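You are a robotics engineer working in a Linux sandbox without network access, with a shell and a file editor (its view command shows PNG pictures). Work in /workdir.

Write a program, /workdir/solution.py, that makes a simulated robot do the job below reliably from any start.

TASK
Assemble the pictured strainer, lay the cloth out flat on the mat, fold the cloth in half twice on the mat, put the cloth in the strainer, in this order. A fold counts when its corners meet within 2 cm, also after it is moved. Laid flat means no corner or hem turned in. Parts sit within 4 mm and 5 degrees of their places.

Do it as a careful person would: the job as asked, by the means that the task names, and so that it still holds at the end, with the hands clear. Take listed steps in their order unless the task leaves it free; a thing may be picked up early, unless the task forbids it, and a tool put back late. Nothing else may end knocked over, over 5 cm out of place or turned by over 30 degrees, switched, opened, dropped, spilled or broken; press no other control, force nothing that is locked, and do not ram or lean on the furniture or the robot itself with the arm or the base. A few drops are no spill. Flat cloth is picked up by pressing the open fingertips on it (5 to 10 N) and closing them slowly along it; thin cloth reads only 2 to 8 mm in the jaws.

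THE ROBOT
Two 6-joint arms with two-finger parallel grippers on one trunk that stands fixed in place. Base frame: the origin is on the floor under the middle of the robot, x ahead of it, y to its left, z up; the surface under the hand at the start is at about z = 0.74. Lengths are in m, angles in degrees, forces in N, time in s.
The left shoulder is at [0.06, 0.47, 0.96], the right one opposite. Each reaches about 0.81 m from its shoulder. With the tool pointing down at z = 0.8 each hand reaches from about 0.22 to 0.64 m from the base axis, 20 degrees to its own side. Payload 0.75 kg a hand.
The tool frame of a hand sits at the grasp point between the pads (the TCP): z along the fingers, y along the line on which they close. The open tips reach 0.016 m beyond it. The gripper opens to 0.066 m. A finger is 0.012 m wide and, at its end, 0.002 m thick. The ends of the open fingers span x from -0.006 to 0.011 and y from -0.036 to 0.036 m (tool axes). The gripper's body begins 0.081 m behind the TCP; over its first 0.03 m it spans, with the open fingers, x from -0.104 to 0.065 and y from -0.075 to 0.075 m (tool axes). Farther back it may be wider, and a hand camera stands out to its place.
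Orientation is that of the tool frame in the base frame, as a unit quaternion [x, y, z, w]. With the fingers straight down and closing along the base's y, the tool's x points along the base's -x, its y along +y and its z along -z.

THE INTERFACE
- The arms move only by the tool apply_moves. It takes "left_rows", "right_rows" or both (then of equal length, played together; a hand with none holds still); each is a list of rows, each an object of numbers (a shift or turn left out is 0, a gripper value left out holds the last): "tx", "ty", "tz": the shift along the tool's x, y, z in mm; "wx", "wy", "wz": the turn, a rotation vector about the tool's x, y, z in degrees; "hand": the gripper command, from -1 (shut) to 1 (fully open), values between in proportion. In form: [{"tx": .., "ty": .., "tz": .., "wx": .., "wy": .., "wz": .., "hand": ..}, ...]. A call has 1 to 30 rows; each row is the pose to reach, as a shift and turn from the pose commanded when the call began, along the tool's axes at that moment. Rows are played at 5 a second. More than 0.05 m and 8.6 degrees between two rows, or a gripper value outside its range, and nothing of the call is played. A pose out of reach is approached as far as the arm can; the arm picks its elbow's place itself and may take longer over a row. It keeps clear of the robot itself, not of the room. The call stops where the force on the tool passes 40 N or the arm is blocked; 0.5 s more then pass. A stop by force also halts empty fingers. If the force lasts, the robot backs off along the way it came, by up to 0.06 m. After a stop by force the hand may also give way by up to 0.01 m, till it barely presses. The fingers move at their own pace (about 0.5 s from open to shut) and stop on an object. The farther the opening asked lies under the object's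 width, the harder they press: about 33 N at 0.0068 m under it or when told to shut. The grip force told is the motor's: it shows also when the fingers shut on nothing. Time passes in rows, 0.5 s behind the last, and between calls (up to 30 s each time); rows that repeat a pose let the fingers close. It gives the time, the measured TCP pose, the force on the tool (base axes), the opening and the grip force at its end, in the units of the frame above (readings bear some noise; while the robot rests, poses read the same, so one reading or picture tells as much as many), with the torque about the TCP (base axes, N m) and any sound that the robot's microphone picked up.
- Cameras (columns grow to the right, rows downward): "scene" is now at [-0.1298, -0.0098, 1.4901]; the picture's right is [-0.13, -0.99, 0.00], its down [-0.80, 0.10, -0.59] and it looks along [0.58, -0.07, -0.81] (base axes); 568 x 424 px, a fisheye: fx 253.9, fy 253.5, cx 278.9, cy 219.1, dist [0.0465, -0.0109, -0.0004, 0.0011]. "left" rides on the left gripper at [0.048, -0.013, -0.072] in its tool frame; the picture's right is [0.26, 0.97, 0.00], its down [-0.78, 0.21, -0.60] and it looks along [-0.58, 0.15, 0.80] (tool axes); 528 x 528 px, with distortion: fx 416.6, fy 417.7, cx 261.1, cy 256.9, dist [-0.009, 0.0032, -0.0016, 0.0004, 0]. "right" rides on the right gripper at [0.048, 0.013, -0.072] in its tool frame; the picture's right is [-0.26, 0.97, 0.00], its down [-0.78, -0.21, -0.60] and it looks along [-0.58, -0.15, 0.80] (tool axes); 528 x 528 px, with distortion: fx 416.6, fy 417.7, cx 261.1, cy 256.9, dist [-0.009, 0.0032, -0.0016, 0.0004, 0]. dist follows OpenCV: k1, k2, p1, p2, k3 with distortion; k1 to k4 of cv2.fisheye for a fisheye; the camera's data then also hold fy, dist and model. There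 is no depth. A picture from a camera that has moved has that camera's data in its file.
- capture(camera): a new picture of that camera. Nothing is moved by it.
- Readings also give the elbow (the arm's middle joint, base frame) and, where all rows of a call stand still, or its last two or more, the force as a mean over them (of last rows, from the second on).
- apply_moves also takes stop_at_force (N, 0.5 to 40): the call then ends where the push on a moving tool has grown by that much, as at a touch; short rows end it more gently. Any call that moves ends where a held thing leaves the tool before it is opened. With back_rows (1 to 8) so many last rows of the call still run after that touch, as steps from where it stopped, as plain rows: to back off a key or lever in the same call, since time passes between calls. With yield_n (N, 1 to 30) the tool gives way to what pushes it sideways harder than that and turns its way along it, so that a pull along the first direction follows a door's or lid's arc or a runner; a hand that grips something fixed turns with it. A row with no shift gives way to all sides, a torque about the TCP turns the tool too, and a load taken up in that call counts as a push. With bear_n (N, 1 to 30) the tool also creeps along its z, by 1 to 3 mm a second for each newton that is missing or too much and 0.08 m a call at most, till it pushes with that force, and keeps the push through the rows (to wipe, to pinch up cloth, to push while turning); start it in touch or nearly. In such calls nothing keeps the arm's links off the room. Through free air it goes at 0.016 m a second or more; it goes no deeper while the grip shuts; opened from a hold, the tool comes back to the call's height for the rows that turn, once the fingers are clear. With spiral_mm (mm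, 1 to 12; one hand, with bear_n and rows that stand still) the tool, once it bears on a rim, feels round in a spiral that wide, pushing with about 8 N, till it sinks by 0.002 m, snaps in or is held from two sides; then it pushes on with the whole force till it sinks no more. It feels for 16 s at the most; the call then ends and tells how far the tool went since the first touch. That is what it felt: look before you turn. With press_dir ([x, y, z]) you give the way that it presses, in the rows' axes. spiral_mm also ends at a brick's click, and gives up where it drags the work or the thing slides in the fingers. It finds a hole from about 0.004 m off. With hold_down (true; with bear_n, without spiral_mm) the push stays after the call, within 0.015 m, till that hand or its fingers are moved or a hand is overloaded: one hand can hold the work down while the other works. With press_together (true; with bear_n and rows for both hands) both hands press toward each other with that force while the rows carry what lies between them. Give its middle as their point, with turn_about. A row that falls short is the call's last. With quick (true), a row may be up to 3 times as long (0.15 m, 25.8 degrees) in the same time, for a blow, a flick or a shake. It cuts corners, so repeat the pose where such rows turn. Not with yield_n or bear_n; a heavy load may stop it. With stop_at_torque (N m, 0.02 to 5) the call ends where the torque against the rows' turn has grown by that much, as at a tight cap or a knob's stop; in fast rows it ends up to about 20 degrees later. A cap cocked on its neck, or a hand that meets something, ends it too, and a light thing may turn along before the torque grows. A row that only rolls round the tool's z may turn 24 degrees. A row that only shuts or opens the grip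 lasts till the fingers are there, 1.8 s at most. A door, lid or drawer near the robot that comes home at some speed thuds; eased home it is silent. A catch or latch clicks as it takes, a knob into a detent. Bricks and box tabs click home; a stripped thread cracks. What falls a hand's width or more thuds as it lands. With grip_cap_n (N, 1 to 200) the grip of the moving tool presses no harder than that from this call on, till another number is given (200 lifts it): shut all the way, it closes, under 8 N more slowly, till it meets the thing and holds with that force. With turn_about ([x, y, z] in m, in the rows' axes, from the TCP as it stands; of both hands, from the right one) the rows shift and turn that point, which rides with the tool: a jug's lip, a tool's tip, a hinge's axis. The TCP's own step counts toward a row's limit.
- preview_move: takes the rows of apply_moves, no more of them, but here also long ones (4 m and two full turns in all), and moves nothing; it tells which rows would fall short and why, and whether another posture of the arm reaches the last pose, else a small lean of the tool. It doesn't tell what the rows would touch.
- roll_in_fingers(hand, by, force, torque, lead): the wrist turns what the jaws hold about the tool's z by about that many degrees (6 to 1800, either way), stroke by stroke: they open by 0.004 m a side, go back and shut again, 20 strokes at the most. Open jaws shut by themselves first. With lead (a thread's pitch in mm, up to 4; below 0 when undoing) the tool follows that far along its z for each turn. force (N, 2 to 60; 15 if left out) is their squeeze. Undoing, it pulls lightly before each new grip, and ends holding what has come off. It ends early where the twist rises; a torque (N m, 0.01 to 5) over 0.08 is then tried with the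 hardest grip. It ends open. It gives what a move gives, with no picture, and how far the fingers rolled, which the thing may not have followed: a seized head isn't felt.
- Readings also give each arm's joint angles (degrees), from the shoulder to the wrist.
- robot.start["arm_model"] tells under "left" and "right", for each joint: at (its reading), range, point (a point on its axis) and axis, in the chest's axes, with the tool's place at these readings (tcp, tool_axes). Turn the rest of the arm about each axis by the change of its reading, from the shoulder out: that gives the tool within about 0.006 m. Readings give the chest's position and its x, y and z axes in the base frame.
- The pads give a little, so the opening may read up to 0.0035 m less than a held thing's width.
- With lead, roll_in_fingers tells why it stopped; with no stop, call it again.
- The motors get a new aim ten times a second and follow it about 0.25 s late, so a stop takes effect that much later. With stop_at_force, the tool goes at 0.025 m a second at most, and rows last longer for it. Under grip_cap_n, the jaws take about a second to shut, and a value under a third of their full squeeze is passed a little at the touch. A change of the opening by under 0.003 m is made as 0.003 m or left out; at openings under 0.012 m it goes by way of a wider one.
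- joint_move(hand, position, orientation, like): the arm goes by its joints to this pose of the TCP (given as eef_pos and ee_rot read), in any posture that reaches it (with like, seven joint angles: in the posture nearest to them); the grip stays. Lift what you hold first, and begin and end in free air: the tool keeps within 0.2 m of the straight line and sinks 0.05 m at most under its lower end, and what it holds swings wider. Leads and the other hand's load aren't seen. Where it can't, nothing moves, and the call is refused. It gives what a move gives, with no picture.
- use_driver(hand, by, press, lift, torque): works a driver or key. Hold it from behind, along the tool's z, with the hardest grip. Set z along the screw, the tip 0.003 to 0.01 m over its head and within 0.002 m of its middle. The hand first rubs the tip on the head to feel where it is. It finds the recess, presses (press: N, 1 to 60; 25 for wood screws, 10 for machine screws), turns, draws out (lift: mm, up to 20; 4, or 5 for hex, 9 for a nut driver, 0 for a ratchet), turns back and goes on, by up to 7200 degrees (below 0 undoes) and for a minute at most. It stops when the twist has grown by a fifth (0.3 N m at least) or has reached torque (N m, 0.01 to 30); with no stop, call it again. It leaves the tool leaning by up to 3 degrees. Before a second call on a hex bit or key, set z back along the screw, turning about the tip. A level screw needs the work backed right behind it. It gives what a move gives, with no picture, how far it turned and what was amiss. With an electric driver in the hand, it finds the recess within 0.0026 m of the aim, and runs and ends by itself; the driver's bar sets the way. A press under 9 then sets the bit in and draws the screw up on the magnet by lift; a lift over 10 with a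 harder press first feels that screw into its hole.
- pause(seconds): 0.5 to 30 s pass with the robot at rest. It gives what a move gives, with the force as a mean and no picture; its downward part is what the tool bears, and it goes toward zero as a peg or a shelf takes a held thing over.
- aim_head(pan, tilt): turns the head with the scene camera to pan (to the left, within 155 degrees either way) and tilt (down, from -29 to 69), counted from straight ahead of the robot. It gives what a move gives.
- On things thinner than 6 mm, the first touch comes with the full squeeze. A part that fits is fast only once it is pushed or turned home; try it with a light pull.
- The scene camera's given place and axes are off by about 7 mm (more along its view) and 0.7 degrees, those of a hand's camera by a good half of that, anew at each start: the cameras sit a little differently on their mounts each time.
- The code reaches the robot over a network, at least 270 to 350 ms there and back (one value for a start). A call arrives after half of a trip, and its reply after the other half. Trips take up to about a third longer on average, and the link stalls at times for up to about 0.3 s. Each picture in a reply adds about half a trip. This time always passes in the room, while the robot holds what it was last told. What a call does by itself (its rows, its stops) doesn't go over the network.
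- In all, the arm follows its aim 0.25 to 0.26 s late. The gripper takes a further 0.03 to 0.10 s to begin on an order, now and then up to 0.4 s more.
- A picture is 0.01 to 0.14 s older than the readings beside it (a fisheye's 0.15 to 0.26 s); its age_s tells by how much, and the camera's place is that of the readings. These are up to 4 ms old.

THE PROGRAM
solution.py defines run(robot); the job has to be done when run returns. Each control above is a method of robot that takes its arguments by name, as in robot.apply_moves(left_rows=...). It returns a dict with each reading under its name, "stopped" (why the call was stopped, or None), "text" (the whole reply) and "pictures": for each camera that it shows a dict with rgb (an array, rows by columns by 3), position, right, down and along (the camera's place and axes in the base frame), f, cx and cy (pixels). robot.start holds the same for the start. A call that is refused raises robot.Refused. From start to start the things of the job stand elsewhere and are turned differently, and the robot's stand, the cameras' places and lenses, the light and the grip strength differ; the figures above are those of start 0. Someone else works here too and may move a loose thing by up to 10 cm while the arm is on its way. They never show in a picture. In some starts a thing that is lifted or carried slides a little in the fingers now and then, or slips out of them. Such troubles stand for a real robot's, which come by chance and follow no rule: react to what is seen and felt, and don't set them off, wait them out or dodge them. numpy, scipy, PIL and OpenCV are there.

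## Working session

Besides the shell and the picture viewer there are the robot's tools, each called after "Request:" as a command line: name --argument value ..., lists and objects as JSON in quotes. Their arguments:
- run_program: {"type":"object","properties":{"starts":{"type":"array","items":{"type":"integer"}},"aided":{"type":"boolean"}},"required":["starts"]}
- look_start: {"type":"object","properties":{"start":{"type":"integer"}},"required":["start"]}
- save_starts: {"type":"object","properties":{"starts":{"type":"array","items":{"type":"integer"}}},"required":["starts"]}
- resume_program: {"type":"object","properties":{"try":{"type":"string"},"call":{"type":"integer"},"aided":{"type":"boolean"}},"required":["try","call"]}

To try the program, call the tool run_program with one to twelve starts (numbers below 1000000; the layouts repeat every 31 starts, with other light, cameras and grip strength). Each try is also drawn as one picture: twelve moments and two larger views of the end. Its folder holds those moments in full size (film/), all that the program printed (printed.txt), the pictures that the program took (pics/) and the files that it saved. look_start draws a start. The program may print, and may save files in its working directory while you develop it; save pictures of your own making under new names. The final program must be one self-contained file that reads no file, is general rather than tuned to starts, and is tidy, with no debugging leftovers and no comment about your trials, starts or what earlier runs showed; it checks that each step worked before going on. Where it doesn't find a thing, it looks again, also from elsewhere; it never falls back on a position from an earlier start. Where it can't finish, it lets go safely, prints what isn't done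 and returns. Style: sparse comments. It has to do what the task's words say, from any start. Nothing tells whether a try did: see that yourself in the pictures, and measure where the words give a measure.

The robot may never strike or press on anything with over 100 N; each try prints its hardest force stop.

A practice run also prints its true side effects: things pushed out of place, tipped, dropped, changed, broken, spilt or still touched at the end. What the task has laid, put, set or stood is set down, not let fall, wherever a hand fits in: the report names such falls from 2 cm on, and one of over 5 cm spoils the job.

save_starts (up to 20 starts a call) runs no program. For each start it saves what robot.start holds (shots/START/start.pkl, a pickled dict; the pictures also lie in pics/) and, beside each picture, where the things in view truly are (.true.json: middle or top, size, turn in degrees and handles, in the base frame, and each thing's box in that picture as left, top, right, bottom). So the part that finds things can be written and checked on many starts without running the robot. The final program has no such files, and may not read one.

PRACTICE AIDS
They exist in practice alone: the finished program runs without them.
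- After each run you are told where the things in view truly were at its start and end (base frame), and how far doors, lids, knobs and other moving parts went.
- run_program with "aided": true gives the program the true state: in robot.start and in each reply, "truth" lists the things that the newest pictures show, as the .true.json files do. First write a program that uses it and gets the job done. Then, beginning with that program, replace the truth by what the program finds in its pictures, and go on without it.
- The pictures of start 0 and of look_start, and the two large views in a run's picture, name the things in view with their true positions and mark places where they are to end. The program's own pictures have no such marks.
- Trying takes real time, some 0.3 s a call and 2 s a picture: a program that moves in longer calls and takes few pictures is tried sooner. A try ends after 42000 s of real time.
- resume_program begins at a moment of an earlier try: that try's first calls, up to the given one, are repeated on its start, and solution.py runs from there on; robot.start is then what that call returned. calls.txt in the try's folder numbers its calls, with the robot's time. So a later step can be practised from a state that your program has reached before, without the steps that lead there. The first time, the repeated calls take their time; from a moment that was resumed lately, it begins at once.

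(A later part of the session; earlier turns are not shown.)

```bash
cd /workdir && cat src/85_dbg.py; cat src/15_shapes.py; cat rr.sh; cat exp/r4.py; cat build.py
```

```text
# ---- debugging (development builds only)
import pickle, time, os, traceback, gc, ctypes
LIBC = ctypes.CDLL(None); LIBC.mallopt(-3, 131072); LIBC.mallopt(-1, 131072); LIBC.mallopt(-8, 1)
DBG = dict(hems=0, limit=1e9, calls=[], notes=[], t=0.0, truth={}, n=0, pics=0, file=None, draw=os.environ.get('DRAW'))
np.set_printoptions(suppress=True, precision=4, linewidth=200)


def dbg(*a):
    if DBG['file'] is None:
        DBG['file'] = open(os.environ.get('DBGLOG', 'dbg.txt'), 'w')
    print(f"[{DBG['n']} {DBG['t']:.0f}s p{DBG['pics']}]", *[np.round(x, 4) if isinstance(x, (float, np.ndarray)) else x for x in a], file=DBG['file'], flush=True)


def note(tag, **k):
    DBG['notes'].append((tag, DBG['n'], k))


def dbg_view(view):
    view.index = DBG['pics']
    note('view', index=view.index, T=view.T, arm=view.arm.name if view.arm else None, cloth=DBG['truth'].get('cloth'))


def dbg_play(rig, paths, forces, last):
    if rig.stopped:
        dbg('STOPPED', rig.stopped)
    for arm in paths:
        if last:
            note('play', arm=arm.name, goal=arm.goal, q=arm.q, aim=arm.aim, way=arm.way, bias=arm.bias, n=len(paths[arm]), force=(forces or {}).get(arm), T=arm.tool(), G=arm.tool(arm.goal), width=arm.width)


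def dbg_fit(pairs, T, seen, agree):
    if DBG['draw']:
        ims = {}
        for (shape, view), e in zip(pairs, seen):
            k = 3 if view.fisheye else 1.5
            if view not in ims:
                ims[view] = cv2.resize(np.ascontiguousarray(view.raw[..., ::-1]), None, fx=k, fy=k, interpolation=cv2.INTER_CUBIC)
            for pts, col in ((shape.outline(view, T)[1], (255, 0, 0)), (e[1], (0, 0, 255))):
                for u in pts:
                    cv2.circle(ims[view], tuple(int(x) for x in np.clip(((u + .5) * k - .5) * 8, -9999, 99999)), 9, col, -1, cv2.LINE_AA, 3)
        DBG['fits'] = DBG.get('fits', 0) + 1
        for view, im in ims.items():
            cv2.putText(im, f'{agree:.2f}', (5, 40), 0, 0.8, (0, 255, 255), 2)
            cv2.imwrite(f"{DBG['draw']}/fit_{DBG['fits']:03d}_{view.index:03d}.png", im)


def mm(d):
    return np.round(np.asarray(d) * ([1000] * 3 + [57.3] * 3)[:np.shape(d)[-1]], 1)


def dbg_image(name, im):
    if DBG['draw']:
        cv2.imwrite(f"{DBG['draw']}/{name}_{DBG['pics']:03d}.png", im)


def truth(name):
    return DBG['truth'].get(name)


class Recorder:
    def __init__(s, robot):
        s.robot, s.start, s.Refused = robot, robot.start, robot.Refused
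        s.keep(robot.start)

    def keep(s, r):
        DBG['t'] = r.get('time_s', DBG['t'])
        names = {t['name'] for t in r.get('truth') or []}
        for n in names:
            DBG['truth'][n] = [t for t in r['truth'] if t['name'] == n]

    def __getattr__(s, name):
        def call(**k):
            try:
                r = getattr(s.robot, name)(**k)
            except s.Refused as e:
                DBG['calls'].append((name, k, str(e))); dbg('REFUSED', name, e)
                raise
            if name == 'capture':
                gc.collect(); LIBC.malloc_trim(0)
            DBG['n'] += 1; DBG["pics"] += len(r.get("pictures", {})); s.keep(r)
            DBG['calls'].append((name, k, {a: (b if a != 'pictures' else {c: {x: y for x, y in p.items() if x != 'rgb'} for c, p in b.items()}) for a, b in r.items()}))
            if 'sound' in r['text'] or 'heard' in r['text']:
                dbg('SOUND', [l for l in r['text'].split('\n') if 'sound' in l or 'heard' in l])
            return r
        return call


def recorded(fn):
    def run(robot):
        t0 = time.process_time()
        try:
            fn(Recorder(robot))
        except BaseException:
            dbg(traceback.format_exc())
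            raise
        finally:
            dbg('cpu', time.process_time() - t0)
            if not os.environ.get('DBGLOG'):
                pickle.dump((robot.start, DBG['calls'], DBG['notes']), open('log.pkl', 'wb'))
    return run



def last_force(arm):
    return [c for c in DBG['calls'] if not isinstance(c[2], str)][-1][2].get(arm.name + '_ft_force')


def dbg_sight(s):
    note('sight', views=[v.index for v in s.views], centre=s.plan.points[s.plan.shape[0] // 2, s.plan.shape[1] // 2], cloth=DBG['truth'].get('cloth'))
    if DBG['draw']:
        ims = []
        for v in s.views:
            rgb, seen = s.plan.map(v, v.rgb)
            im = np.ascontiguousarray(np.uint8(np.clip(rgb * seen[..., None], 0, 255))[..., ::-1])
            c = np.round(s.plan.cell(s.outline)).astype(int)
            im[c[:, 0], c[:, 1]] = (255, 0, 0)
            ims.append(im[::-1, ::-1])
        cv2.imwrite(f"{DBG['draw']}/sight_{DBG['pics']:03d}.png", np.hstack(ims))


SIGS = {0: (.275, .09, 1.066), 1: (.363, .208, 1.044), 2: (.418, .251, .985), 3: (.281, .069, 1.068), 4: (.328, .13, .984), 5: (.343, .087, 1.006), 6: (.333, .12, 1.039), 7: (.328, .132, 1.026), 8: (.275, .091, 1.062), 9: (.324, .144, 1.061), 10: (.336, .111, 1.033), 11: (.355, .221, 1.027), 12: (.374, .239, .985), 13: (.322, .146, 1.0), 14: (.321, .15, 1.04), 15: (.261, .126, 1.073)}


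def which(robot):
    return min(SIGS, key=lambda s: norm(np.array(SIGS[s]) - robot.start['left_eef_pos']))


def true_corners(mat):
    c = np.array(truth('cloth')[0]['own_corners'])
    return apply(mat, c - truth('mat')[0]['top'])


def show(tag, mat):
    c = true_corners(mat)
    dbg(tag, 'open', truth('cloth')[0]['lies_open'], 'top', truth('cloth')[0]['top_z'], np.round((c - [0, mat[1, 3], MAT_TOP]) * 1000).astype(int).tolist(),
        'sides', np.round(norm(c - np.roll(c, -1, 0)) * 1000).astype(int))
    return c


def restore(robot):
    import zlib, base64
    states = pickle.loads(zlib.decompress(base64.b64decode(STATES)))
    st = states[min(states, key=lambda k: abs(k - robot.start['time_s']))] if robot.start['time_s'] else states[-1 - which(robot)]
    rig = Rig.__new__(Rig)
    rig.robot, rig.stopped, rig.holding = robot, None, []
    rig.left, rig.right = rig.arms = Arm.__new__(Arm), Arm.__new__(Arm)
    rig.scene_error, rig.scene_balance = st['scene']
    for arm, name in zip(rig.arms, ('left', 'right')):
        arm.lens = (np.array([417., 417.]), np.array([261., 257.]))
        arm.__dict__.update(st['arms'][name])
    rig.rest(0.5)
    for arm in rig.arms:
        arm.goal, arm.lost = arm.q, True
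    DBG['truth'] = {**st['truth'], **DBG['truth']}
    dbg('restored', st['start'])
    note('cal', mat=st['mat'], cams={a.name: (a.balance, a.fingers) for a in rig.arms} | {'scene': (rig.scene_balance, None)}, true_mat=np.array(truth('mat')[0]['top']))
    return rig, st['mat'], st['sieve']



def dbg_cloth(tag, work, pairs=None):
    if not truth('cloth'):
        return
    c = true_corners(work.mat)
    DBG['corners'] = c
    if pairs is None:
        return show(tag, work.mat)
    dbg(tag, 'open', truth('cloth')[0]['lies_open'], 'gaps', [(mm(c[a] - c[b]).round().astype(int).tolist(), int(round((c[a, 2] - MAT_TOP) * 1000))) for a, b in pairs],
        'most', int(1000 * norm(c[:, None] - c[None]).max()), mm(c - [0, work.mat[1, 3], MAT_TOP]).round().astype(int).tolist())


def dbg_ids(work, p, count=1):
    return np.argsort(norm(true_corners(work.mat)[:, :2] - p[:2]))[:count].tolist() if truth('cloth') else [0] * count


def dbg_off(work, p):
    return int(1000 * norm(true_corners(work.mat)[:, :2] - p[:2]).min()) if truth('cloth') else -1


def dbg_widths(work):
    return [round(arm.width * 1000, 1) for arm in work.rig.arms]


class Overtime(Exception):
    pass


def dbg_time():
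    if DBG['t'] > DBG['limit']:
        raise Overtime


def dbg_pairs(work, crease, closing):
    """Each corner on one side of the crease with the corner nearest to its mirror image."""
    if not truth('cloth'):
        return []
    c, n = true_corners(work.mat), toward(closing)
    side = (c - crease) @ n
    order = np.argsort(side)
    mirror = c - 2 * side[:, None] * n
    a, b = order[:2]; p, q = order[2:]
    return [(a, p), (b, q)] if norm(mirror[a] - c[p]) + norm(mirror[b] - c[q]) < norm(mirror[a] - c[q]) + norm(mirror[b] - c[p]) else [(a, q), (b, p)]


def dbg_flat(work):
    c = true_corners(work.mat)
    return truth('cloth')[0]['lies_open'] >= 0.94 and norm(c - np.roll(c, -1, 0)).min() > 0.244 and np.ptp(norm(c - np.roll(c, -1, 0))) < 0.025

# ---------------------------------------------------------------- fitting shapes to pictures

class Shape:
    """A rigid thing made of boxes (low corner, high corner; mm), with points along their edges."""

    def __init__(self, boxes, feature, keep=None, spacing=6):
        self.boxes = np.array(boxes, float) / 1000
        self.feature = feature
        points, tangents = [], []
        for box in self.boxes:
            for axis, ends in itertools.product(range(3), itertools.product((0, 1), repeat=2)):
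                length = box[1, axis] - box[0, axis]
                count = int(length * 1000 / (spacing if length > 0.04 else 3))
                edge = np.tile(box[np.insert(ends, axis, 0), range(3)], (count, 1))
                edge[:, axis] += (np.arange(count) + 0.5) * length / max(count, 1)
                points.append(edge)
                tangents.append(np.tile(np.eye(3)[axis], (count, 1)))
        points, tangents = np.concatenate(points), np.concatenate(tangents)
        kept = np.ones(len(points), bool) if keep is None else keep(points * 1000)
        self.points, self.tangents = points[kept], tangents[kept]

    def depth(self, T, eye, targets):
        """How far along the rays from the eye to the targets the thing is met (1 is at the target)."""
        origin = apply(inverse(T), eye)
        rays = apply(inverse(T), targets) - origin
        t = (self.boxes - origin)[None] / np.where(np.abs(rays) < 1e-9, 1e-9, rays)[:, None, None]
        enter, leave = t.min(2).max(2), t.max(2).min(2)
        return np.where((enter < leave) & (leave > 0), enter, np.inf).min(1)

    def outline(self, view, T, others=()):
        """The edge points on the visible silhouette: their indices, pixels and outward pixel normals."""
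        P = apply(T, self.points)
        side = unit(np.cross(self.tangents @ T[:3, :3].T, P - view.eye)) * 0.0005
        a, b = (np.isfinite(self.depth(T, view.eye, P + s * side)) for s in (1, -1))
        on = a != b
        P, side, tangents = P[on], (side * np.where(a, -1, 1)[:, None])[on], self.tangents[on] @ T[:3, :3].T
        beyond = P + side * norm(P - view.eye)[:, None] / view.f[0] * 5000
        free = ~np.isfinite(self.depth(T, view.eye, beyond))
        for shape, S in others:
            free &= shape.depth(S, view.eye, beyond) > (99 if shape.feature is self.feature else 1)
            free &= shape.depth(S, view.eye, P - side) > 1
        pixels = view.project(P)
        normals = unit(view.project(P + 0.001 * tangents) - pixels)[:, ::-1] * [1, -1]
        normals *= np.sign(((view.project(P + side) - pixels) * normals).sum(1))[:, None]
        free &= view.sample(~view.hidden, pixels) > 0.99
        return np.flatnonzero(on)[free], pixels[free], normals[free]

    def edges(self, view, T, reach, others=(), innermost=False):
        """Where the outline is seen, up to reach (m) away: points, pixels, normals, and which sought and found run along y."""
        chosen, pixels, normals = self.outline(view, T, others)
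        points, lengthwise = self.points[chosen], self.tangents[chosen, 1] > 0
        half = 1.5 if view.fisheye else 2.5
        reach = max(1.5, reach * view.f[0] / norm(T[:3, 3] - view.eye))
        k = int(2 * half)
        steps = np.arange(-int(2 * reach) - k, int(2 * reach) + k + 1) / 2
        line = pixels[:, None] + normals[:, None] * steps[None, :, None]
        value = view.sample(self.feature(view), line)
        bad = view.sample(view.hidden | view.dark, line, 1) > 0.5
        if innermost:
            value = np.minimum.accumulate(np.where(bad, 1, value), 1)
        drop = np.where(bad[:, :-2 * k] | bad[:, 2 * k:], 0, value[:, :-2 * k] - value[:, 2 * k:])
        drop += 0.3 * (value[:, k - 1:-k - 1] - value[:, k + 1:len(steps) - k + 1]) * (drop > 0)
        best = np.argmax(drop * (1 - 0.4 * (steps[k:-k] / reach) ** 2), 1)
        index = np.arange(len(points))
        window = line[index[:, None], best[:, None] + np.arange(2 * k + 1)]
        colour = np.stack([view.sample(view.rgb[..., c], window) for c in range(3)], -1)
        contrast = colour[:, 0] - colour[:, -1]
        share = ((colour - colour[:, -1:]) * contrast[:, None]).sum(2) / ((contrast ** 2).sum(1)[:, None] + 1)
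        found = window[:, 0] + normals * (np.clip(share, 0, 1).sum(1) / 2 - 0.25)[:, None]
        good = drop[index, best] > 0.45
        clear = ~bad[:, len(steps) // 2 - k] & ~bad[:, len(steps) // 2 + k]
        return points[good], found[good], normals[good], lengthwise[clear | good], lengthwise[good]

    def distance(self, T, points):
        own = apply(inverse(T), points)[:, None]
        return norm(np.maximum(np.maximum(self.boxes[:, 0] - own, own - self.boxes[:, 1]), 0)).min()


def fit(shapes, views, T, spread, reaches=(0.012, 0.006, 0.003, 0.002), others=()):
    """The pose near T that matches the views, and the share of the outline that agrees with it both ways."""
    spread, x = np.asarray(spread, float), np.zeros(6)
    pairs = list(itertools.product(shapes, views))

    def residuals(x):
        S = nudged(T, x * spread)
        return np.concatenate([misfit(view, S, edges) for (_, view), edges in zip(pairs, seen)]) / 1.5

    for reach in reaches:
        seen = [shape.edges(view, nudged(T, x * spread), reach, others) for shape, view in pairs]
        x = least_squares(residuals, x, max(0.5, reach * 250), 3)
    sought, found = (np.concatenate([edges[k] for edges in seen]) for k in (3, 4))
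    found = found[np.abs(residuals(x)) < 1]
    agree = min((found == way).sum() / max(6, (sought == way).sum()) for way in (False, True))
    dbg_fit(pairs, nudged(T, x * spread), seen, agree)  # DBG
    return nudged(T, x * spread), agree


def search(plan, image, bands, angles):
    """Best score and angle in each cell for a pattern of bands (weight, from and to |x|, from and to |y|; mm)."""
    size = int(np.hypot(max(b[2] for b in bands), max(b[4] for b in bands)) / 1000 / plan.step) + 1
    grid = np.stack(np.mgrid[-size:size + 1, -size:size + 1], -1) * plan.step * 1000
    scores = []
    for angle in angles:
        x, y = np.abs(grid @ spin(angle)[:2, :2]).transpose(2, 0, 1)
        masks = [(x >= x0) & (x <= x1) & (y >= y0) & (y <= y1) for _, x0, x1, y0, y1 in bands]
        kernel = sum(band[0] * mask / mask.sum() for band, mask in zip(bands, masks))
        scores.append(cv2.filter2D(np.float32(image), -1, np.float32(kernel), borderType=cv2.BORDER_CONSTANT))
    return np.max(scores, 0), np.asarray(angles)[np.argmax(scores, 0)]


def best_pose(plan, score, angle, z=TABLE):
    cell = np.unravel_index(np.argmax(score), score.shape)
    return pose(at(plan.place(cell), z), spin(angle[cell])), score[cell]


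def hull(plan, views, feature, alike=()):
    """The least of a feature over the views that see each cell with none of the like things in their line of sight."""
    least = np.full(plan.shape, np.inf)
    for view in views:
        value, seen = plan.map(view, feature(view))
        for shape, T in alike:
            check = seen & (value > 0.1)
            seen[check] = np.isinf(shape.depth(T, view.eye, plan.points[check]))
        least[seen] = np.minimum(least, value)[seen]
    return np.where(np.isfinite(least), least, 0)


def misfit(view, T, edges):
    points, pixels, normals = edges[:3]
    return ((view.project(apply(T, points)) - pixels) * normals).sum(1)


def ramp(value, low, high):
    return np.clip((value - low) / (high - low), 0, 1)


def woodiness(view):
    return ramp(view.red, -0.05, 0.12) * ramp(view.blue, -0.12, -0.25)


def blueness(view):
    return ramp(view.blue - 0.5 * view.red, -0.2, 0.02)
#!/bin/bash
# rr.sh MAIN 'dict options' RUN:CALL...
printf '\n\nOPTIONS = dict(%s)\n' "$2" > /tmp/opt.py
m=$1; shift; shift
python3 build.py $m+/tmp/opt.py "$@"


def report(work, tag, done, radius):
    sight = work.find(work.folded, radius if done else 0.19)
    q, sides, stray = sight.rectangle()
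    dbg_cloth(tag, work, DBG['pairs'] or []); dbg('shape', done, sight.area, np.round(sides * 1000), stray)
    return sight


def run(robot):
    rig, mat, sieve = restore(robot)
    work = Laundry(rig, mat, sieve)
    work.way = work.first_way = toward(180)
    VARIANT.update(OPTIONS)
    try:
        sight = work.find(at(true_corners(mat).mean(0) - [0.067, 0, 0], MAT_TOP), 0.17)
        sight = report(work, 'FOLD2', work.fold_again(sight), 0.14)
        if norm(DBG['corners'][:, None] - DBG['corners'][None]).max() < 0.035:
            report(work, 'MOVED', work.stow(sight, work.folded), 0.14)
    except Exception as e:
        dbg('FAILED', e, traceback.format_exc()); print('FAILED', e)
"""build.py MAIN [final | RUN:CALL...]: concatenates src/ with the given main into solution.py; starts embed stored calibrations"""
import sys,glob,re,pickle,zlib,base64
main=sys.argv[1]; final=sys.argv[2:]==['final']
parts=[f for f in sorted(glob.glob('/workdir/src/[0-8]*.py')) if not(final and 'dbg' in f)]+main.split('+')
s=''.join(open(f).read() for f in parts)
if final: s=''.join(l for l in s.splitlines(True) if not l.rstrip().endswith('# DBG')); s=re.sub(r'\n{4,}','\n\n\n',s).rstrip()+'\n'
else:
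    states={}
    for spec in sys.argv[2:]:
        if spec=='fresh':
            for g in glob.glob('/workdir/state/*.pkl'):
                st=pickle.load(open(g,'rb'))[1]; states[-1-st['start']]=dict(st,truth={'mat':st['truth']['mat']})
            continue
        run,call=spec.split(':'); t=[float(l.split()[1]) for l in open(f'/workdir/runs/{run}/calls.txt') if l.split()[0]==call][0]
        states[t]=pickle.load(open(f"/workdir/state/{re.search(r'start([0-9]+)',run)[1]}.pkl",'rb'))[1]
    s+='\n\nrun = recorded(run)\nSTATES = '+repr(base64.b64encode(zlib.compress(pickle.dumps(states))).decode())+'\n'
open('/workdir/solution.py','w').write(s); compile(s,'solution.py','exec')
```

View /workdir/start0/pics/000_scene.png

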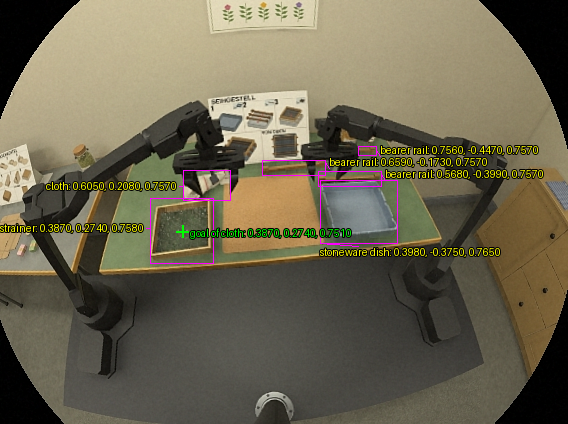

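```bash
cd /workdir && ls runs | sed 's/_start.*//' | uniq -c | tr '\n' ' '; echo; ls runs/016_start0 2>/dev/null; for r in 013 014 015 016 017 018 019 020 021 022 023 024 025; do echo "== $r: $(cat runs/${r}_start*/dbg.txt 2>/dev/null | grep -E 'STOW|stow' | cut -d']' -f2 | cut -c1-40 | sort | uniq -c | sort -rn | head -4 | tr '\n' ';')"; done; grep -h -A14 'def fold_again' src_v019/75_steps.py | head -40
```

```text
      1 002       1 003       4 004       3 005       2 006       4 007      12 008      12 009       1 010       1 011       1 012       1 013       1 014       1 015       1 016      12 017      12 018      12 019      12 020      10 021       1 022      10 023      10 024      10 025      10 026 
== 013: 
== 014: 
== 015: 
== 016: 
== 017: 
== 018:       3  VARIANT 8 0 {'hem': 1, 'hem_release': 1;      2  VARIANT 10 0 {'hem': 11, 'hem_release':;      1  VARIANT 8 2 {'hem': 11, 'hem_release': ;      1  VARIANT 8 1 {'hem': 10, 'hem_release': ;
== 019:       2  stow 0 [ 0.38  -0.02   0.744;      1  stow 4 [ 0.38  -0.02   0.744;      1  stow 3 [ 0.409  -0.3673  0.802 ;      1  stow 3 [ 0.38  -0.02   0.744;
== 020:       1  VARIANT 9 0 {'hem': 0, 'hem_release': 0;      1  VARIANT 7 0 {'hem': 0, 'hem_release': 0;      1  VARIANT 6 0 {'hem': 0, 'hem_release': 0;      1  VARIANT 5 0 {'hem': 0, 'hem_release': 0;
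== 021:       2  stow 3 [ 0.39  -0.03   0.744;      2  stow 2 [ 0.39  -0.03   0.744;      1  stow 3 [ 0.42  -0.03   0.744;      1  stow 1 [ 0.42  -0.03   0.744;
== 022:       1  stow [ 0.39  -0.03   0.744;
== 023:       1  stow [0.3865 0.03   0.744 ;      1  stow [ 0.3916 -0.03    0.744 ;      1  stow [ 0.39  -0.03   0.744;      1  stow [ 0.3892 -0.03    0.744 ;
== 024:       2  stow [0.385 0.015 0.744;      2  stow [0.3842 0.015  0.744 ;      2  stow [0.3827 0.015  0.744 ;      2  stow [0.3815 0.06   0.744 ;
== 025:       3  stow [ 0.4    -0.0905  0.744 ;      1  stow [0.4    0.0931 0.744 ;      1  VARIANT 7 1 {'hem': 0, 'hem_release': ';      1  VARIANT 7 0 {'hem': 0, 'hem_release': ';
    def fold_again(self, sight):
        quad = sight.quad()
        middles = sorted((quad + np.roll(quad, -1, 0)) / 2, key=lambda p: norm(p - quad.mean(0)))[:2]
        ends = sorted(middles, key=lambda p: p @ self.way)
        self.folded = at([0.38, np.clip(-0.02, self.middle[1] - 0.09, self.middle[1] + 0.09)], MAT_TOP)
        insets = [(0.018, 0.018), (0.045, 0), (0.0675, 0)][VARIANT['two']]
        options = dict(opening=VARIANT['two_opening'], press=VARIANT['two_press'])
        ways = [toward(heading(ends[1] - ends[0]) + side) for side in (90, -90)]
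        way = min(ways, key=lambda way: way @ [0.7, 1, 0])
        self.way = way
        return self.fold(self.fold_jobs(ends, insets, self.folded, way, **options), VARIANT['two_release'])

    # ------------------------------------------------------------ stowing

    def stow(self, sight, style, place):
```

```bash
cd /workdir && for r in 013 014 015 016 017 018; do echo "== $r"; grep -hE 'FOLD|MOVED|STOWED' runs/${r}_start*/dbg.txt 2>/dev/null | cut -d']' -f2- | cut -c1-110 | head -9; done; grep -n 'def ' exp/e4.py exp/e5.py exp/e6.py exp/e7.py exp/e8.py exp/r1.py exp/r2.py exp/r3.py | cut -c1-100
```

```text
== 013
== 014
== 015
== 016
== 017
== 018
 FOLD MISSED [0.7, 2.1]
 FOLD1 open 0.5 gaps [([-19, -8, 5], 7), ([1, 9, 12], 13)] most 271 [[282, 140, 7], [301, 148, 2], [276, -122,
 FOLD MISSED [0.0, 2.4]
 FOLD MISSED [0.5, 2.4]
 FOLD1 open 0.51 gaps [([15, 14, 7], 8), ([-7, 23, 10], 11)] most 284 [[319, 148, 8], [304, 134, 1], [302, -13
 FOLD1 open 0.49 gaps [([-9, -12, 8], 9), ([11, -1, 17], 18)] most 267 [[297, 141, 9], [306, 153, 1], [270, -1
 FOLD2 open 0.24 gaps [([126, 123, 6], 7), ([114, 124, -6], 7), ([17, 42, 25], 26), ([5, 43, 13], 26)] most 17
exp/e4.py:3:def cloth_trials(robot, rig, mat, sieve, s, plan='1 12 12 12s', limit=1500):
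exp/e4.py:7:    def attempt(step):
exp/e4.py:46:def run(robot):
exp/e5.py:3:def cloth_trials(robot, rig, mat, sieve, s, limit=1250):
exp/e5.py:8:    def attempt(step, *a):
exp/e5.py:17:    def report(tag, done, radius, centre=None):
exp/e5.py:50:def run(robot):
exp/e6.py:3:def clear_sieve(rig, mat):
exp/e6.py:20:def cloth_trials(robot, rig, mat, sieve, s, limit=850):
exp/e6.py:25:    def attempt(step, *a):
exp/e6.py:34:    def report(tag, done, radius, centre=None):
exp/e6.py:57:def run(robot):
exp/e7.py:3:def clear_sieve(rig, mat):
exp/e7.py:17:def cloth_trials(robot, rig, mat, sieve, s, limit):
exp/e7.py:22:    def attempt(step, *a):
exp/e7.py:33:    def report(tag, done, radius):
exp/e7.py:69:def variant(k):
exp/e7.py:73:def run(robot):
exp/e8.py:3:def clear_sieve(rig, mat):
exp/e8.py:17:def cloth_trials(robot, rig, mat, sieve, s, limit):
exp/e8.py:22:    def attempt(step, *a):
exp/e8.py:33:    def report(tag, done, radius):
exp/e8.py:72:def variant(k):
exp/e8.py:76:def run(robot):
exp/r1.py:3:def run(robot):
exp/r2.py:3:def run(robot):
exp/r3.py:3:def run(robot):
```

```bash
cd /workdir && sed -n '/def stow/,$p' src_v019/75_steps.py | head -40; for r in 019 021 022 023 024 025; do echo "== $r"; grep -hE 'FOLD2|MOVED|STOWED|\] stow|STOW' runs/${r}_start*/dbg.txt 2>/dev/null | sed -E 's/^\[[^]]*\] //; s/gaps.*most/most/' | cut -c1-40 | awk '/FOLD2/{p=$0;next}{if(p){printf "\n%s | ",p;p=""};printf "%s | ",$0}' | cut -c1-200| head -12; done
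```

```text
    def stow(self, sight, style, place):
        """Lay the folded cloth into the sieve."""
        arm, quad, way = self.rig.right, sight.quad(), self.way
        middle = quad.mean(0)
        crease = max((quad + np.roll(quad, -1, 0)) / 2, key=lambda p: p @ way)
        diagonal = unit(self.way + self.first_way) * (1 if style == 1 else -1)
        if style in (0, 4):
            pinch = Pinch(crease - way * 0.012, heading(-way), 0.056, press=10) if style == 0 else Pinch(crease - way * 0.035, heading(-way), 0.05, 0.025, 12, press=10)
            length, tail, drag = SIDE / 2 - 0.038, place - way * SIDE / 4, 0.02
        elif style in (1, 2):
            pinch = Pinch(max(quad, key=lambda p: p @ diagonal) - diagonal * 0.022, heading(diagonal) + 90, 0.056, press=10)
            way = diagonal * np.sign(diagonal @ [-0.5, -1, 0])
            length, tail, drag = 0.168, place - way * 0.095, 0.015
        else:
            pinch = Pinch(middle, heading(way), 0.066, press=10)
            length, tail, drag = 0.036, place - way * 0.036, -0.035
        dbg('stow', style, place)  # DBG
        return self.fold([self.hang_job({arm: pinch}, length, tail, way, drag=drag)], 3 if style == 3 else 0)
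== 019

FOLD2 open 0.25 most 44 [[448, 115, 11], | stow 3 [ 0.38  -0.02   0.744] | MOVED open 0.22 most 40 [[446, 69, 1], [ | stow 1 [ 0.38  -0.02   0.744] | MOVED open 0.22 most 42 [[436, 89, 1], [ | stow 2 
FOLD2 open 0.27 most 42 [[448, -43, 2],  | stow 2 [ 0.38  -0.02   0.744] | MOVED open 0.24 most 217 [[280, -152, 25 | stow 0 [ 0.38  -0.02   0.744] | MOVED open 0.26 most 208 [[373, -98, 17] | 
FOLD2 open 0.26 most 26 [[452, 82, 7], [ | stow 0 [ 0.38  -0.02   0.744] | MOVED open 0.25 most 47 [[468, 74, 6], [ | stow 4 [ 0.38  -0.02   0.744] | MOVED open 0.23 most 41 [[464, 92, 13],  | stow 3 
== 021

FOLD2 open 0.25 most 30 [[461, -14, 21], | stow 2 [ 0.39  -0.03   0.744] | MOVED open 0.21 most 65 [[446, -34, 20], | 
FOLD2 open 0.25 most 43 [[455, 95, 30],  | stow 2 [ 0.39  -0.03   0.744] | MOVED open 0.23 most 88 [[448, 86, 20],  | stow 3 [ 0.39  -0.03   0.744] | MOVED open 0.23 most 55 [[453, 47, 3], [ | 
FOLD2 open 0.24 most 54 [[464, 86, 14],  | stow 3 [ 0.42  -0.03   0.744] | MOVED open 0.21 most 54 [[450, 84, 22],  | 
FOLD2 open 0.25 most 190 [[462, 74, 1],  | stow 3 [ 0.39  -0.03   0.744] | MOVED open 0.26 most 97 [[430, 110, 1],  | stow 0 [ 0.39  -0.03   0.744] | MOVED open 0.26 most 127 [[412, 113, 1], | 
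FOLD2 open 0.24 most 74 [[463, 40, 1], [ | stow 0 [ 0.42  -0.03   0.744] | MOVED open 0.22 most 79 [[475, 24, 1], [ | stow 1 [ 0.42  -0.03   0.744] | MOVED open 0.2 most 84 [[462, 39, 1], [4 | 
== 022

FOLD2 open 0.26 most 16 [[464, -50, 6],  | stow [ 0.39  -0.03   0.744] | MOVED open 0.25 most 17 [[456, -72, 6],  | 
== 023

FOLD2 open 0.26 most 36 [[323, -36, 24], | stow [ 0.3892 -0.03    0.744 ] | MOVED open 0.23 most 31 [[326, -7, 3], [ | 
FOLD2 open 0.27 most 33 [[331, -135, 1], | stow [0.3865 0.03   0.744 ] | MOVED open 0.25 most 32 [[332, -134, 5], | 
FOLD2 open 0.25 most 177 [[402, -200, 3] | stow [ 0.3877 -0.0169  0.744 ] | MOVED open 0.25 most 177 [[402, -200, 3] | 
FOLD2 open 0.26 most 40 [[343, -42, 27], | stow [ 0.3916 -0.03    0.744 ] | MOVED open 0.24 most 42 [[344, -23, 11], | 
FOLD2 open 0.27 most 45 [[335, -131, 1], | stow [ 0.3795 -0.0247  0.744 ] | MOVED open 0.25 most 40 [[305, -112, 1], | 
FOLD2 open 0.27 most 34 [[319, -38, 2],  | stow [ 0.3861 -0.03    0.744 ] | MOVED open 0.26 most 36 [[347, -26, 1],  | 
FOLD2 open 0.27 most 28 [[347, -72, 1],  | stow [ 0.39  -0.03   0.744] | MOVED open 0.24 most 11 [[350, -21, 1],  | 
FOLD2 open 0.25 most 141 [[339, -35, 1], | stow [ 0.3799 -0.03    0.744 ] | MOVED open 0.25 most 56 [[345, 10, 1], [ | 
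FOLD2 open 0.27 most 139 [[390, 24, 1],  | stow [ 0.3798 -0.03    0.744 ] | MOVED open 0.27 most 107 [[369, 44, 1],  | 
== 024

FOLD2 open 0.26 most 24 [[318, 110, 4],  | stow [0.3842 0.015  0.744 ] | MOVED open 0.25 most 28 [[351, 7, 1], [3 | stow [0.3842 0.015  0.744 ] | MOVED open 0.25 most 43 [[330, -7, 1], [ | 
FOLD2 open 0.32 most 114 [[278, -26, 11] | stow [0.3815 0.06   0.744 ] | MOVED open 0.32 most 107 [[248, -57, 6], | stow [0.3815 0.06   0.744 ] | MOVED open 0.32 most 107 [[242, -57, 6], | 
FOLD2 open 0.33 most 104 [[314, 117, 1], | stow [0.3778 0.015  0.744 ] | MOVED open 0.33 most 104 [[314, 117, 1], | stow [0.3778 0.015  0.744 ] | MOVED open 0.31 most 87 [[353, 141, 1],  | 
FOLD2 open 0.33 most 142 [[323, -101, 13 | stow [0.3747 0.015  0.744 ] | MOVED open 0.33 most 142 [[323, -101, 13 | stow [0.3747 0.015  0.744 ] | MOVED open 0.34 most 139 [[305, -113, 8] | 
FOLD2 open 0.3 most 51 [[307, -95, 1], [ | stow [0.3827 0.015  0.744 ] | MOVED open 0.34 most 116 [[424, -46, 1], | stow [0.3827 0.015  0.744 ] | MOVED open 0.38 most 173 [[446, -53, 1], | 
FOLD2 open 0.26 most 41 [[298, -59, 1],  | stow [0.3745 0.015  0.744 ] | MOVED open 0.25 most 43 [[319, -45, 1],  | stow [0.3745 0.015  0.744 ] | MOVED open 0.25 most 51 [[303, -41, 3],  | 
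FOLD2 open 0.29 most 83 [[274, 42, 13],  | stow [0.3811 0.015  0.744 ] | MOVED open 0.33 most 232 [[370, 9, 26],  | stow [0.3811 0.015  0.744 ] | MOVED open 0.3 most 198 [[319, 59, 29],  | 
FOLD2 open 0.27 most 41 [[360, 144, 2],  | stow [0.385 0.015 0.744] | MOVED open 0.3 most 101 [[304, 86, 1], [ | stow [0.385 0.015 0.744] | MOVED open 0.31 most 130 [[307, 116, 1], | 
FOLD2 open 0.27 most 27 [[327, 117, 7],  | stow [0.3749 0.015  0.744 ] | MOVED open 0.26 most 23 [[314, 19, 8], [ | stow [0.3749 0.015  0.744 ] | MOVED open 0.25 most 30 [[313, 22, 3], [ | 
== 025

FOLD2 open 0.29 most 36 [[316, -85, 8],  | STOW tip 0.066 45 | stow [0.4    0.0931 0.744 ] | MOVED open 0.26 most 84 [[331, -43, 13], | 
FOLD2 open 0.27 most 41 [[311, 104, 7],  | STOW tip 0.055 -45 | stow [ 0.4    -0.0905  0.744 ] | MOVED open 0.26 most 32 [[313, -2, 10],  | STOW tip 0.042 -45 | stow [ 0.4    -0.0905  0.744 ] | MOVED 
```

```bash
cd /workdir && ls -d src_v*; for v in 022 023 024; do echo "=== $v"; sed -n '/def stow/,$p' src_v$v/75_steps.py 2>/dev/null| head -20; done; sed -n '/def fold_again/,/def s/p' src_v023/75_steps.py | head -24; grep -h -A8 '\] stow' runs/023_start*/dbg.txt | grep -E 'pinched|lifted' | cut -c1-150 | head -24
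```

```text
src_v008
src_v009
src_v018
src_v019
src_v020
src_v022
src_v023
src_v024
src_v025
=== 022
    def stow(self, sight, place):
        """Take the folded cloth by a pleat behind its four corners, and lay it into the sieve."""
        arm, quad = self.rig.right, sight.quad()
        corner = min(quad, key=lambda p: p @ (self.way + self.first_way))
        way = unit(corner - quad.mean(0))
        pinch, length = Pinch(corner - way * VARIANT['inset'], heading(way), 0.066, press=10), 0.19 - VARIANT['inset'] - PLEAT
        swing = wrap(45 - heading(way), 90)
        way = spin(swing) @ way
        dbg('stow', place)  # DBG
        return self.fold([self.hang_job({arm: pinch}, length, place - way * 0.095, way, swing)], VARIANT['stow_release'], 0.005)
=== 023
    def stow(self, sight, place):
        """Take the folded cloth by a pleat behind its four corners, and lay it into the sieve."""
        quad, way = sight.quad(), toward(-135)
        outward = unit(quad[1] - quad.mean(0))
        pinch = Pinch(quad[1] - outward * VARIANT['inset'], heading(outward), 0.066, press=10)
        first, *path = landing(place + way * (0.095 - VARIANT['inset'] - PLEAT) + UP * 0.009, way, 0.19 - VARIANT['inset'] - PLEAT)
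        dbg('stow', place)  # DBG
        job = self.hang_job({self.rig.right: pinch}, [first + UP * 0.025] + path, way, wrap(heading(way) - heading(outward)))
        return self.fold(job, 'wide', 0.005)
=== 024
    def stow(self, sight, place, corner):
        """Take the folded cloth by a pleat behind its four corners, and lay it into the sieve."""
        quad, way = sight.quad(), toward(VARIANT['way'])
        outward = unit(quad[corner] - quad.mean(0))
        pinch = Pinch(quad[corner] - outward * VARIANT['inset'], heading(outward), 0.066, press=10)
        first, *path = landing(place + way * (0.095 - VARIANT['inset'] - PLEAT) + UP * 0.009, way, 0.19 - VARIANT['inset'] - PLEAT)
        dbg('stow', place)  # DBG
        job = self.hang_job({self.rig.right: pinch}, [first + UP * 0.025] + path, way, wrap(heading(way) - heading(outward)))
        return self.fold(job, 'wide', least=0.003)
    def fold_again(self, sight):
        """The same with the left hand across the strip. The half that lands on top is pushed out by the bend, so it is taken shorter."""
        quad, way = sight.quad(), toward(90)
        along = unit(quad[0] + quad[3] - quad[1] - quad[2])
        self.folded = at([self.middle[0] - 0.07, max(-0.03, self.middle[1] - 0.07)], MAT_TOP)
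        pinch = Pinch(quad.mean(0) - along * VARIANT['bias'], heading(along), VARIANT['two_opening'], press=VARIANT['two_press'])
        path = landing(self.folded + way * (SIDE / 4 - PLEAT) + UP * 0.009, way, SIDE / 2 - PLEAT)
        return self.fold(self.hang_job({self.rig.left: pinch}, path, way, wrap(90 - heading(along))), 'sweep', 0.003)

    # ------------------------------------------------------------ stowing

    def stow(self, sight, place):
[206 444s p29] pinched [('right', 0.0062, array([0.7, 1.2, 2.7]))] [66]
[210 452s p30] lifted open 0.14 gaps [([-13, 4, 10], 183), ([-17, 4, 5], 179)] most 28 [[456, 124, 179], [473, 120, 174], [484, 124, 173], [471, 128, 
[128 288s p21] pinched [('right', 0.0044, array([ 0.2, -2.1,  3.9]))] [66]
[134 298s p21] pinched [('right', 0.0048, array([-0.9, -0.3,  4.1]))] [66]
[141 309s p21] pinched [('right', 0.0048, array([0.8, 0.8, 4.1]))] [66]
[207 414s p31] pinched [('left', 0.0022, array([3.9, 4.8, 0.1]))] [42]
[235 500s p30] pinched [('right', 0.0042, array([-1.3, -1. ,  3.6]))] [66]
[241 510s p30] pinched [('right', 0.0039, array([-0.9,  0. ,  3.7]))] [66]
[247 521s p30] pinched [('right', 0.0043, array([-1. ,  0.1,  3.8]))] [66]
[156 336s p22] pinched [('right', 0.0041, array([ 0.5, -1.1,  2.9]))] [66]
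[162 346s p22] pinched [('right', 0.0043, array([ 1.2, -2.7,  3.2]))] [66]
[169 356s p22] pinched [('right', 0.0045, array([-0.4, -2.3,  3.4]))] [66]
[185 446s p24] pinched [('right', 0.0045, array([0.3, 0.8, 3.4]))] [66]
[191 456s p24] pinched [('right', 0.0045, array([0.8, 1.9, 3.3]))] [66]
[196 465s p24] pinched [('right', 0.0045, array([-0.3,  0.9,  3.5]))] [66]
[117 245s p18] pinched [('right', 0.0074, array([1.1, 0.4, 2.7]))] [66]
[121 254s p19] lifted open 0.15 gaps [([2, -1, 1], 188), ([-4, 9, 10], 172)] most 27 [[469, 113, 162], [471, 121, 188], [469, 122, 187], [465, 122, 17
[189 423s p29] pinched [('right', 0.0079, array([1.8, 1.2, 5.3]))] [66]
[193 432s p30] lifted open 0.13 gaps [([-11, -22, -113], 67), ([0, 11, -16], 179)] most 129 [[461, 133, 179], [461, 122, 195], [461, 131, 180], [450, 
[155 350s p23] pinched [('right', 0.0081, array([0.3, 2.5, 7.1]))] [66]
[159 359s p24] lifted open 0.18 gaps [([-45, 58, -20], 118), ([15, -8, 15], 213)] most 98 [[429, 117, 118], [474, 59, 138], [453, 113, 213], [438, 121
```

```bash
cd /workdir && cp -r src src_v026 && grep -h "^VARIANT" src_v023/75_steps.py src_v024/75_steps.py | cut -c1-260; grep -h -A3 'inset' exp/e7.py exp/e8.py | head -20; grep -h -A5 '\] stow' runs/02[56]_start*/dbg.txt | grep -E 'pressed|pinched' | cut -c1-170 | head -14; cat dry3.py
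```

```text
VARIANT = dict(hem=0, hem_release='plain', near=0, opening=0.04, two_opening=0.06, two_press=8, bias=0.007, inset=0.052, edge=1)  # DBG
VARIANT = dict(hem=0, hem_release='plain', near=0, two_opening=0.055, bias=0.002, inset=0.052, spring=0.006, way=-135)  # DBG
                VARIANT.update(inset=0.052 if VARIANT['inset'] < 0.05 else 0.04)
                done = attempt(work.stow, work.folded, 1)
                sight = report('MOVED', done, 0.14)

--
    return dict(inset=(0.052, 0.04)[k % 2], two_opening=(0.05, 0.06)[k // 2 % 2])


def run(robot):
[174 367s p23] pressed [('left', array([-0.6,  0.6,  0.3,  0.1, -0.1, -0.4]), [-1.8, 0.6, 7.3], array([-0.7,  0.7,  0. ]), 6)]
[175 369s p23] pinched [('left', 0.004, array([6. , 3.1, 2.7]))] [66]
[223 529s p30] pressed [('right', array([-0.8, -0.5,  0.3, -0.5, -0.1,  0.5]), [-4.7, -3.9, 11.7], array([-0.7, -0.7,  0. ]), 6)]
[224 531s p30] pinched [('right', 0.0037, array([ 8.9, -4. ,  3.3]))] [55]
[240 567s p33] pressed [('right', array([-0.4,  0.2,  0.4, -0.3,  0.2,  0.4]), [-2.6, -2.8, 13.0], array([-0.6, -0.8,  0. ]), 6)]
[241 569s p33] pinched [('right', 0.0073, array([ 6.8, -3.5,  2.7]))] [42]
[256 604s p36] pressed [('right', array([-0.4, -0.6,  0.2, -0.2, -0.5,  0.2]), [-1.5, -0.1, 8.1], array([-0.7, -0.7, -0. ]), 6)]
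[257 605s p36] pinched [('right', 0.0031, array([ 5.4, -3.8,  2.9]))] [66]
[197 405s p34] pressed [('right', array([ 0.5, -0.8, -0.1, -0.3, -0.3,  0.4]), [-3.0, -2.6, 10.2], array([-0.8, -0.6, -0. ]), 6)]
[198 407s p34] pinched [('right', 0.0047, array([10. , -5.8,  2.6]))] [55]
[202 421s p36] pressed [('left', array([-1.7, -1.1, -1.1,  0.4, -0. , -0.7]), [-2.7, 1.2, 9.9], array([-0.7,  0.7,  0. ]), 6)]
[203 423s p36] pinched [('left', 0.0049, array([5.4, 3.6, 1.9]))] [66]
[188 390s p28] pressed [('left', array([-0.5,  0.1, -0.4,  0.1,  0. , -0.3]), [-2.1, 2.4, 11.3], array([-0.8,  0.6,  0. ]), 6)]
[189 392s p28] pinched [('left', 0.0, array([12.3, 18. , -0.3]))] [42]
"""dry3.py [steps]: plans every cloth step kinematically on made-up outlines, for each place of the mat"""
import sys,os,pickle,time,numpy as np,cv2,replay,traceback
os.environ['DBGLOG']='/tmp/dbg.txt'
m=replay.module(); rows=[0]; worst={}
def play(rig,paths,widths=None,forces=None,**o):
    for i in range(len(next(iter(paths.values())))):
        for arm,p in paths.items():
            worst['jump']=max(worst.get('jump',0),np.abs(p[i]-arm.goal).max()); arm.goal=arm.q=arm.aim=p[i]; arm.width=0.002
        g=m.arm_gap({a:a.q for a in rig.arms}); worst['gap']=min(worst.get('gap',1),g)
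        if g<0.003: worst[traceback.extract_stack()[-3].name+str(traceback.extract_stack()[-3].lineno)]=g
    rows[0]+=len(p); return True
def sync(rig,arm,q): arm.goal=arm.q=arm.aim=q; arm.lost=False
def stretch(w,width):
    w.through(w.line(m.at([0.48,w.place[1]],1.01),TAUT[0])); return TAUT[0]
TAUT=[0.33]; m.Laundry.stretch=stretch; m.DBG['draw']=None
m.Rig.play=play; m.Rig.sync=sync; m.Rig.rest=lambda *a:None; m.Rig.settle=lambda *a:True; m.Rig.look=lambda rig,arm=None:None; m.last_force=lambda a:0
Real=m.Sight
def made(poly):
    s=Real.__new__(Real); poly=np.array(poly,float); s.plan=plan=m.Plan(m.at(poly.mean(0),m.MAT_TOP+0.001),0.3,0.3,0.001)
    mask=np.zeros(plan.shape,np.uint8); cv2.fillPoly(mask,[np.int32(np.round(plan.cell(poly)[:,::-1]))],1); s.mask=mask>0
    s.outline=plan.place(cv2.findContours(mask,0,1)[0][0][:,0,::-1]); s.points=plan.points[s.mask]; s.maps=[]
    s.area=s.mask.sum()*1e-6/m.SIDE**2; s.found=s.whole=True; s.middle=s.points.mean(0); s.shading=lambda p:0.02; s.unlike_corner=lambda *a:0.5; s.seen=np.ones(plan.shape,np.uint8); return s
def setup(my):
    st=pickle.load(open('state/6.pkl','rb'))[1]; rig=m.Rig.__new__(m.Rig); rig.stopped=None; rig.holding=[]
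    rig.left,rig.right=rig.arms=m.Arm.__new__(m.Arm),m.Arm.__new__(m.Arm)
    for arm,name in zip(rig.arms,('left','right')):
        arm.lens=(np.array([417.,417.]),np.array([261.,257.])); arm.__dict__.update(st['arms'][name])
    d=np.array([0,my-st['mat'][1,3],0]); return m.Laundry(rig,m.shifted(st['mat'],d),m.shifted(st['sieve'],d))
def rect(c,hx,hy,a=0): return [(c+m.spin(a)@[x,y,0])[:2] for x,y in ((-hx,hy),(-hx,-hy),(hx,-hy),(hx,hy))]
if __name__=='__main__':
  for my in (-0.05,0,0.05,0.1):
    w=setup(my); p=w.place; nxt=[None]; m.Sight=lambda *a,**k:nxt[0]
    def corner(k):
        def f():
            way=np.array([0,1.,0]); sd=np.cross(m.UP,way); tip=np.array([0.42,min(my,-.01)+k,0])
            nxt[0]=made([q[:2] for q in(tip,tip+(way+sd)*.08,tip+way*.3,tip+(way-sd)*.08)])
            w.look(np.array([0.6,my+0.33,0.74])); return w.open_out(made([(0.68,my+0.38),(0.58,my+0.39),(0.55,my+0.3),(0.57,my+0.25),(0.6,my+0.23),(0.66,my+0.27)]),int(k*100)%3)
        return f
    def hem(poly):
        s=made(poly); w.look(s.middle); return w.lay_by_corners(s,s.pairs()[:3])
    def var(f,**k):
        def g(): m.VARIANT.update(k); return f()
        return g
    one=lambda:(w.look(p),w.fold_once(made(rect(p,.135,.135,2))))[1]
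    def two():
        c=w.strip; w.look(c,.17); return w.fold_again(made(rect(c,.072,.135,2)))
    def stow(real=True):
        def f():
            m.VARIANT['way']=-45 if real else 45*w.side; w.folded=m.at([w.strip[0],max(.01,my-.08)],m.MAT_TOP); w.look(w.folded,.14); r=w.stow(made(rect(w.folded,.069,.069,2)),w.sieve[:3,3]+m.UP*m.MESH_HEIGHT if real else m.at([.4,my+.04*w.side],m.MAT_TOP),3 if w.side>0 else 2); w.look(w.sieve[:3,3],.13); return r
        return f
    def sq(k):
        def f():
            q=np.array(rect(p,.135,.135,2)); q[2:,1]+=0.02*(1-2*k); w.look(p); return w.square_up(made(q),k)
        return f
    def pat():
        c=m.at([w.strip[0],max(.015,my-.04)],m.MAT_TOP); w.look(c,.14); return w.pat(made(rect(c,.069,.069,2)))
    def only(poly,k):
        s=made(poly); w.look(s.middle); return w.lay_by_corners(s,[q for q in s.pairs() if (q[1].place+q[2].place)[0]*k>2*k*s.middle[0]+.1])
    tri=lambda:hem([(0.30,my+0.2),(0.30,my-0.12),(0.385,my-0.173),(0.53,my+0.057)])
    steps=dict(corner=corner(0),corner2=corner(.04),tri=var(tri,hem=0,hem_release='back'),tri2=var(lambda:hem([(0.30,my+0.16),(0.30,my-0.16),(0.45,my-0.02)]),hem_release='low'),
        far=var(lambda:only(rect(p,.135,.135),1),hem=1,hem_release='plain'),near0=var(lambda:only(rect(p,.135,.135),-1),near=0),near1=var(lambda:only(rect(p,.135,.135),-1),near=1),
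        sq0=sq(0),sq1=sq(1),one=one,twoA=var(two,two='A'),twoB=var(two,two='B'),twoD=var(two,two='D'),pat=pat,stow=stow(),mock=stow(False))
    out=[]
    for name,f in steps.items():
        m.Rig.mean=0
        if sys.argv[1:] and name not in sys.argv[1:]: continue
        TAUT[0]=0.25 if name=='tri2' else 0.33; rows[0]=0; worst.clear(); t=time.time(); m.dbg('=====',my,name)
        try: r=f()
        except m.Failed as e: r='FAILED '+str(e); m.dbg(traceback.format_exc()); w.rig.holding=[]
        if w.rig.holding: w.put_down()
        print(my,name,r,'rows',rows[0],'cpu %.1f'%(time.time()-t),{k:round(float(v),3) for k,v in worst.items()},flush=True)
```

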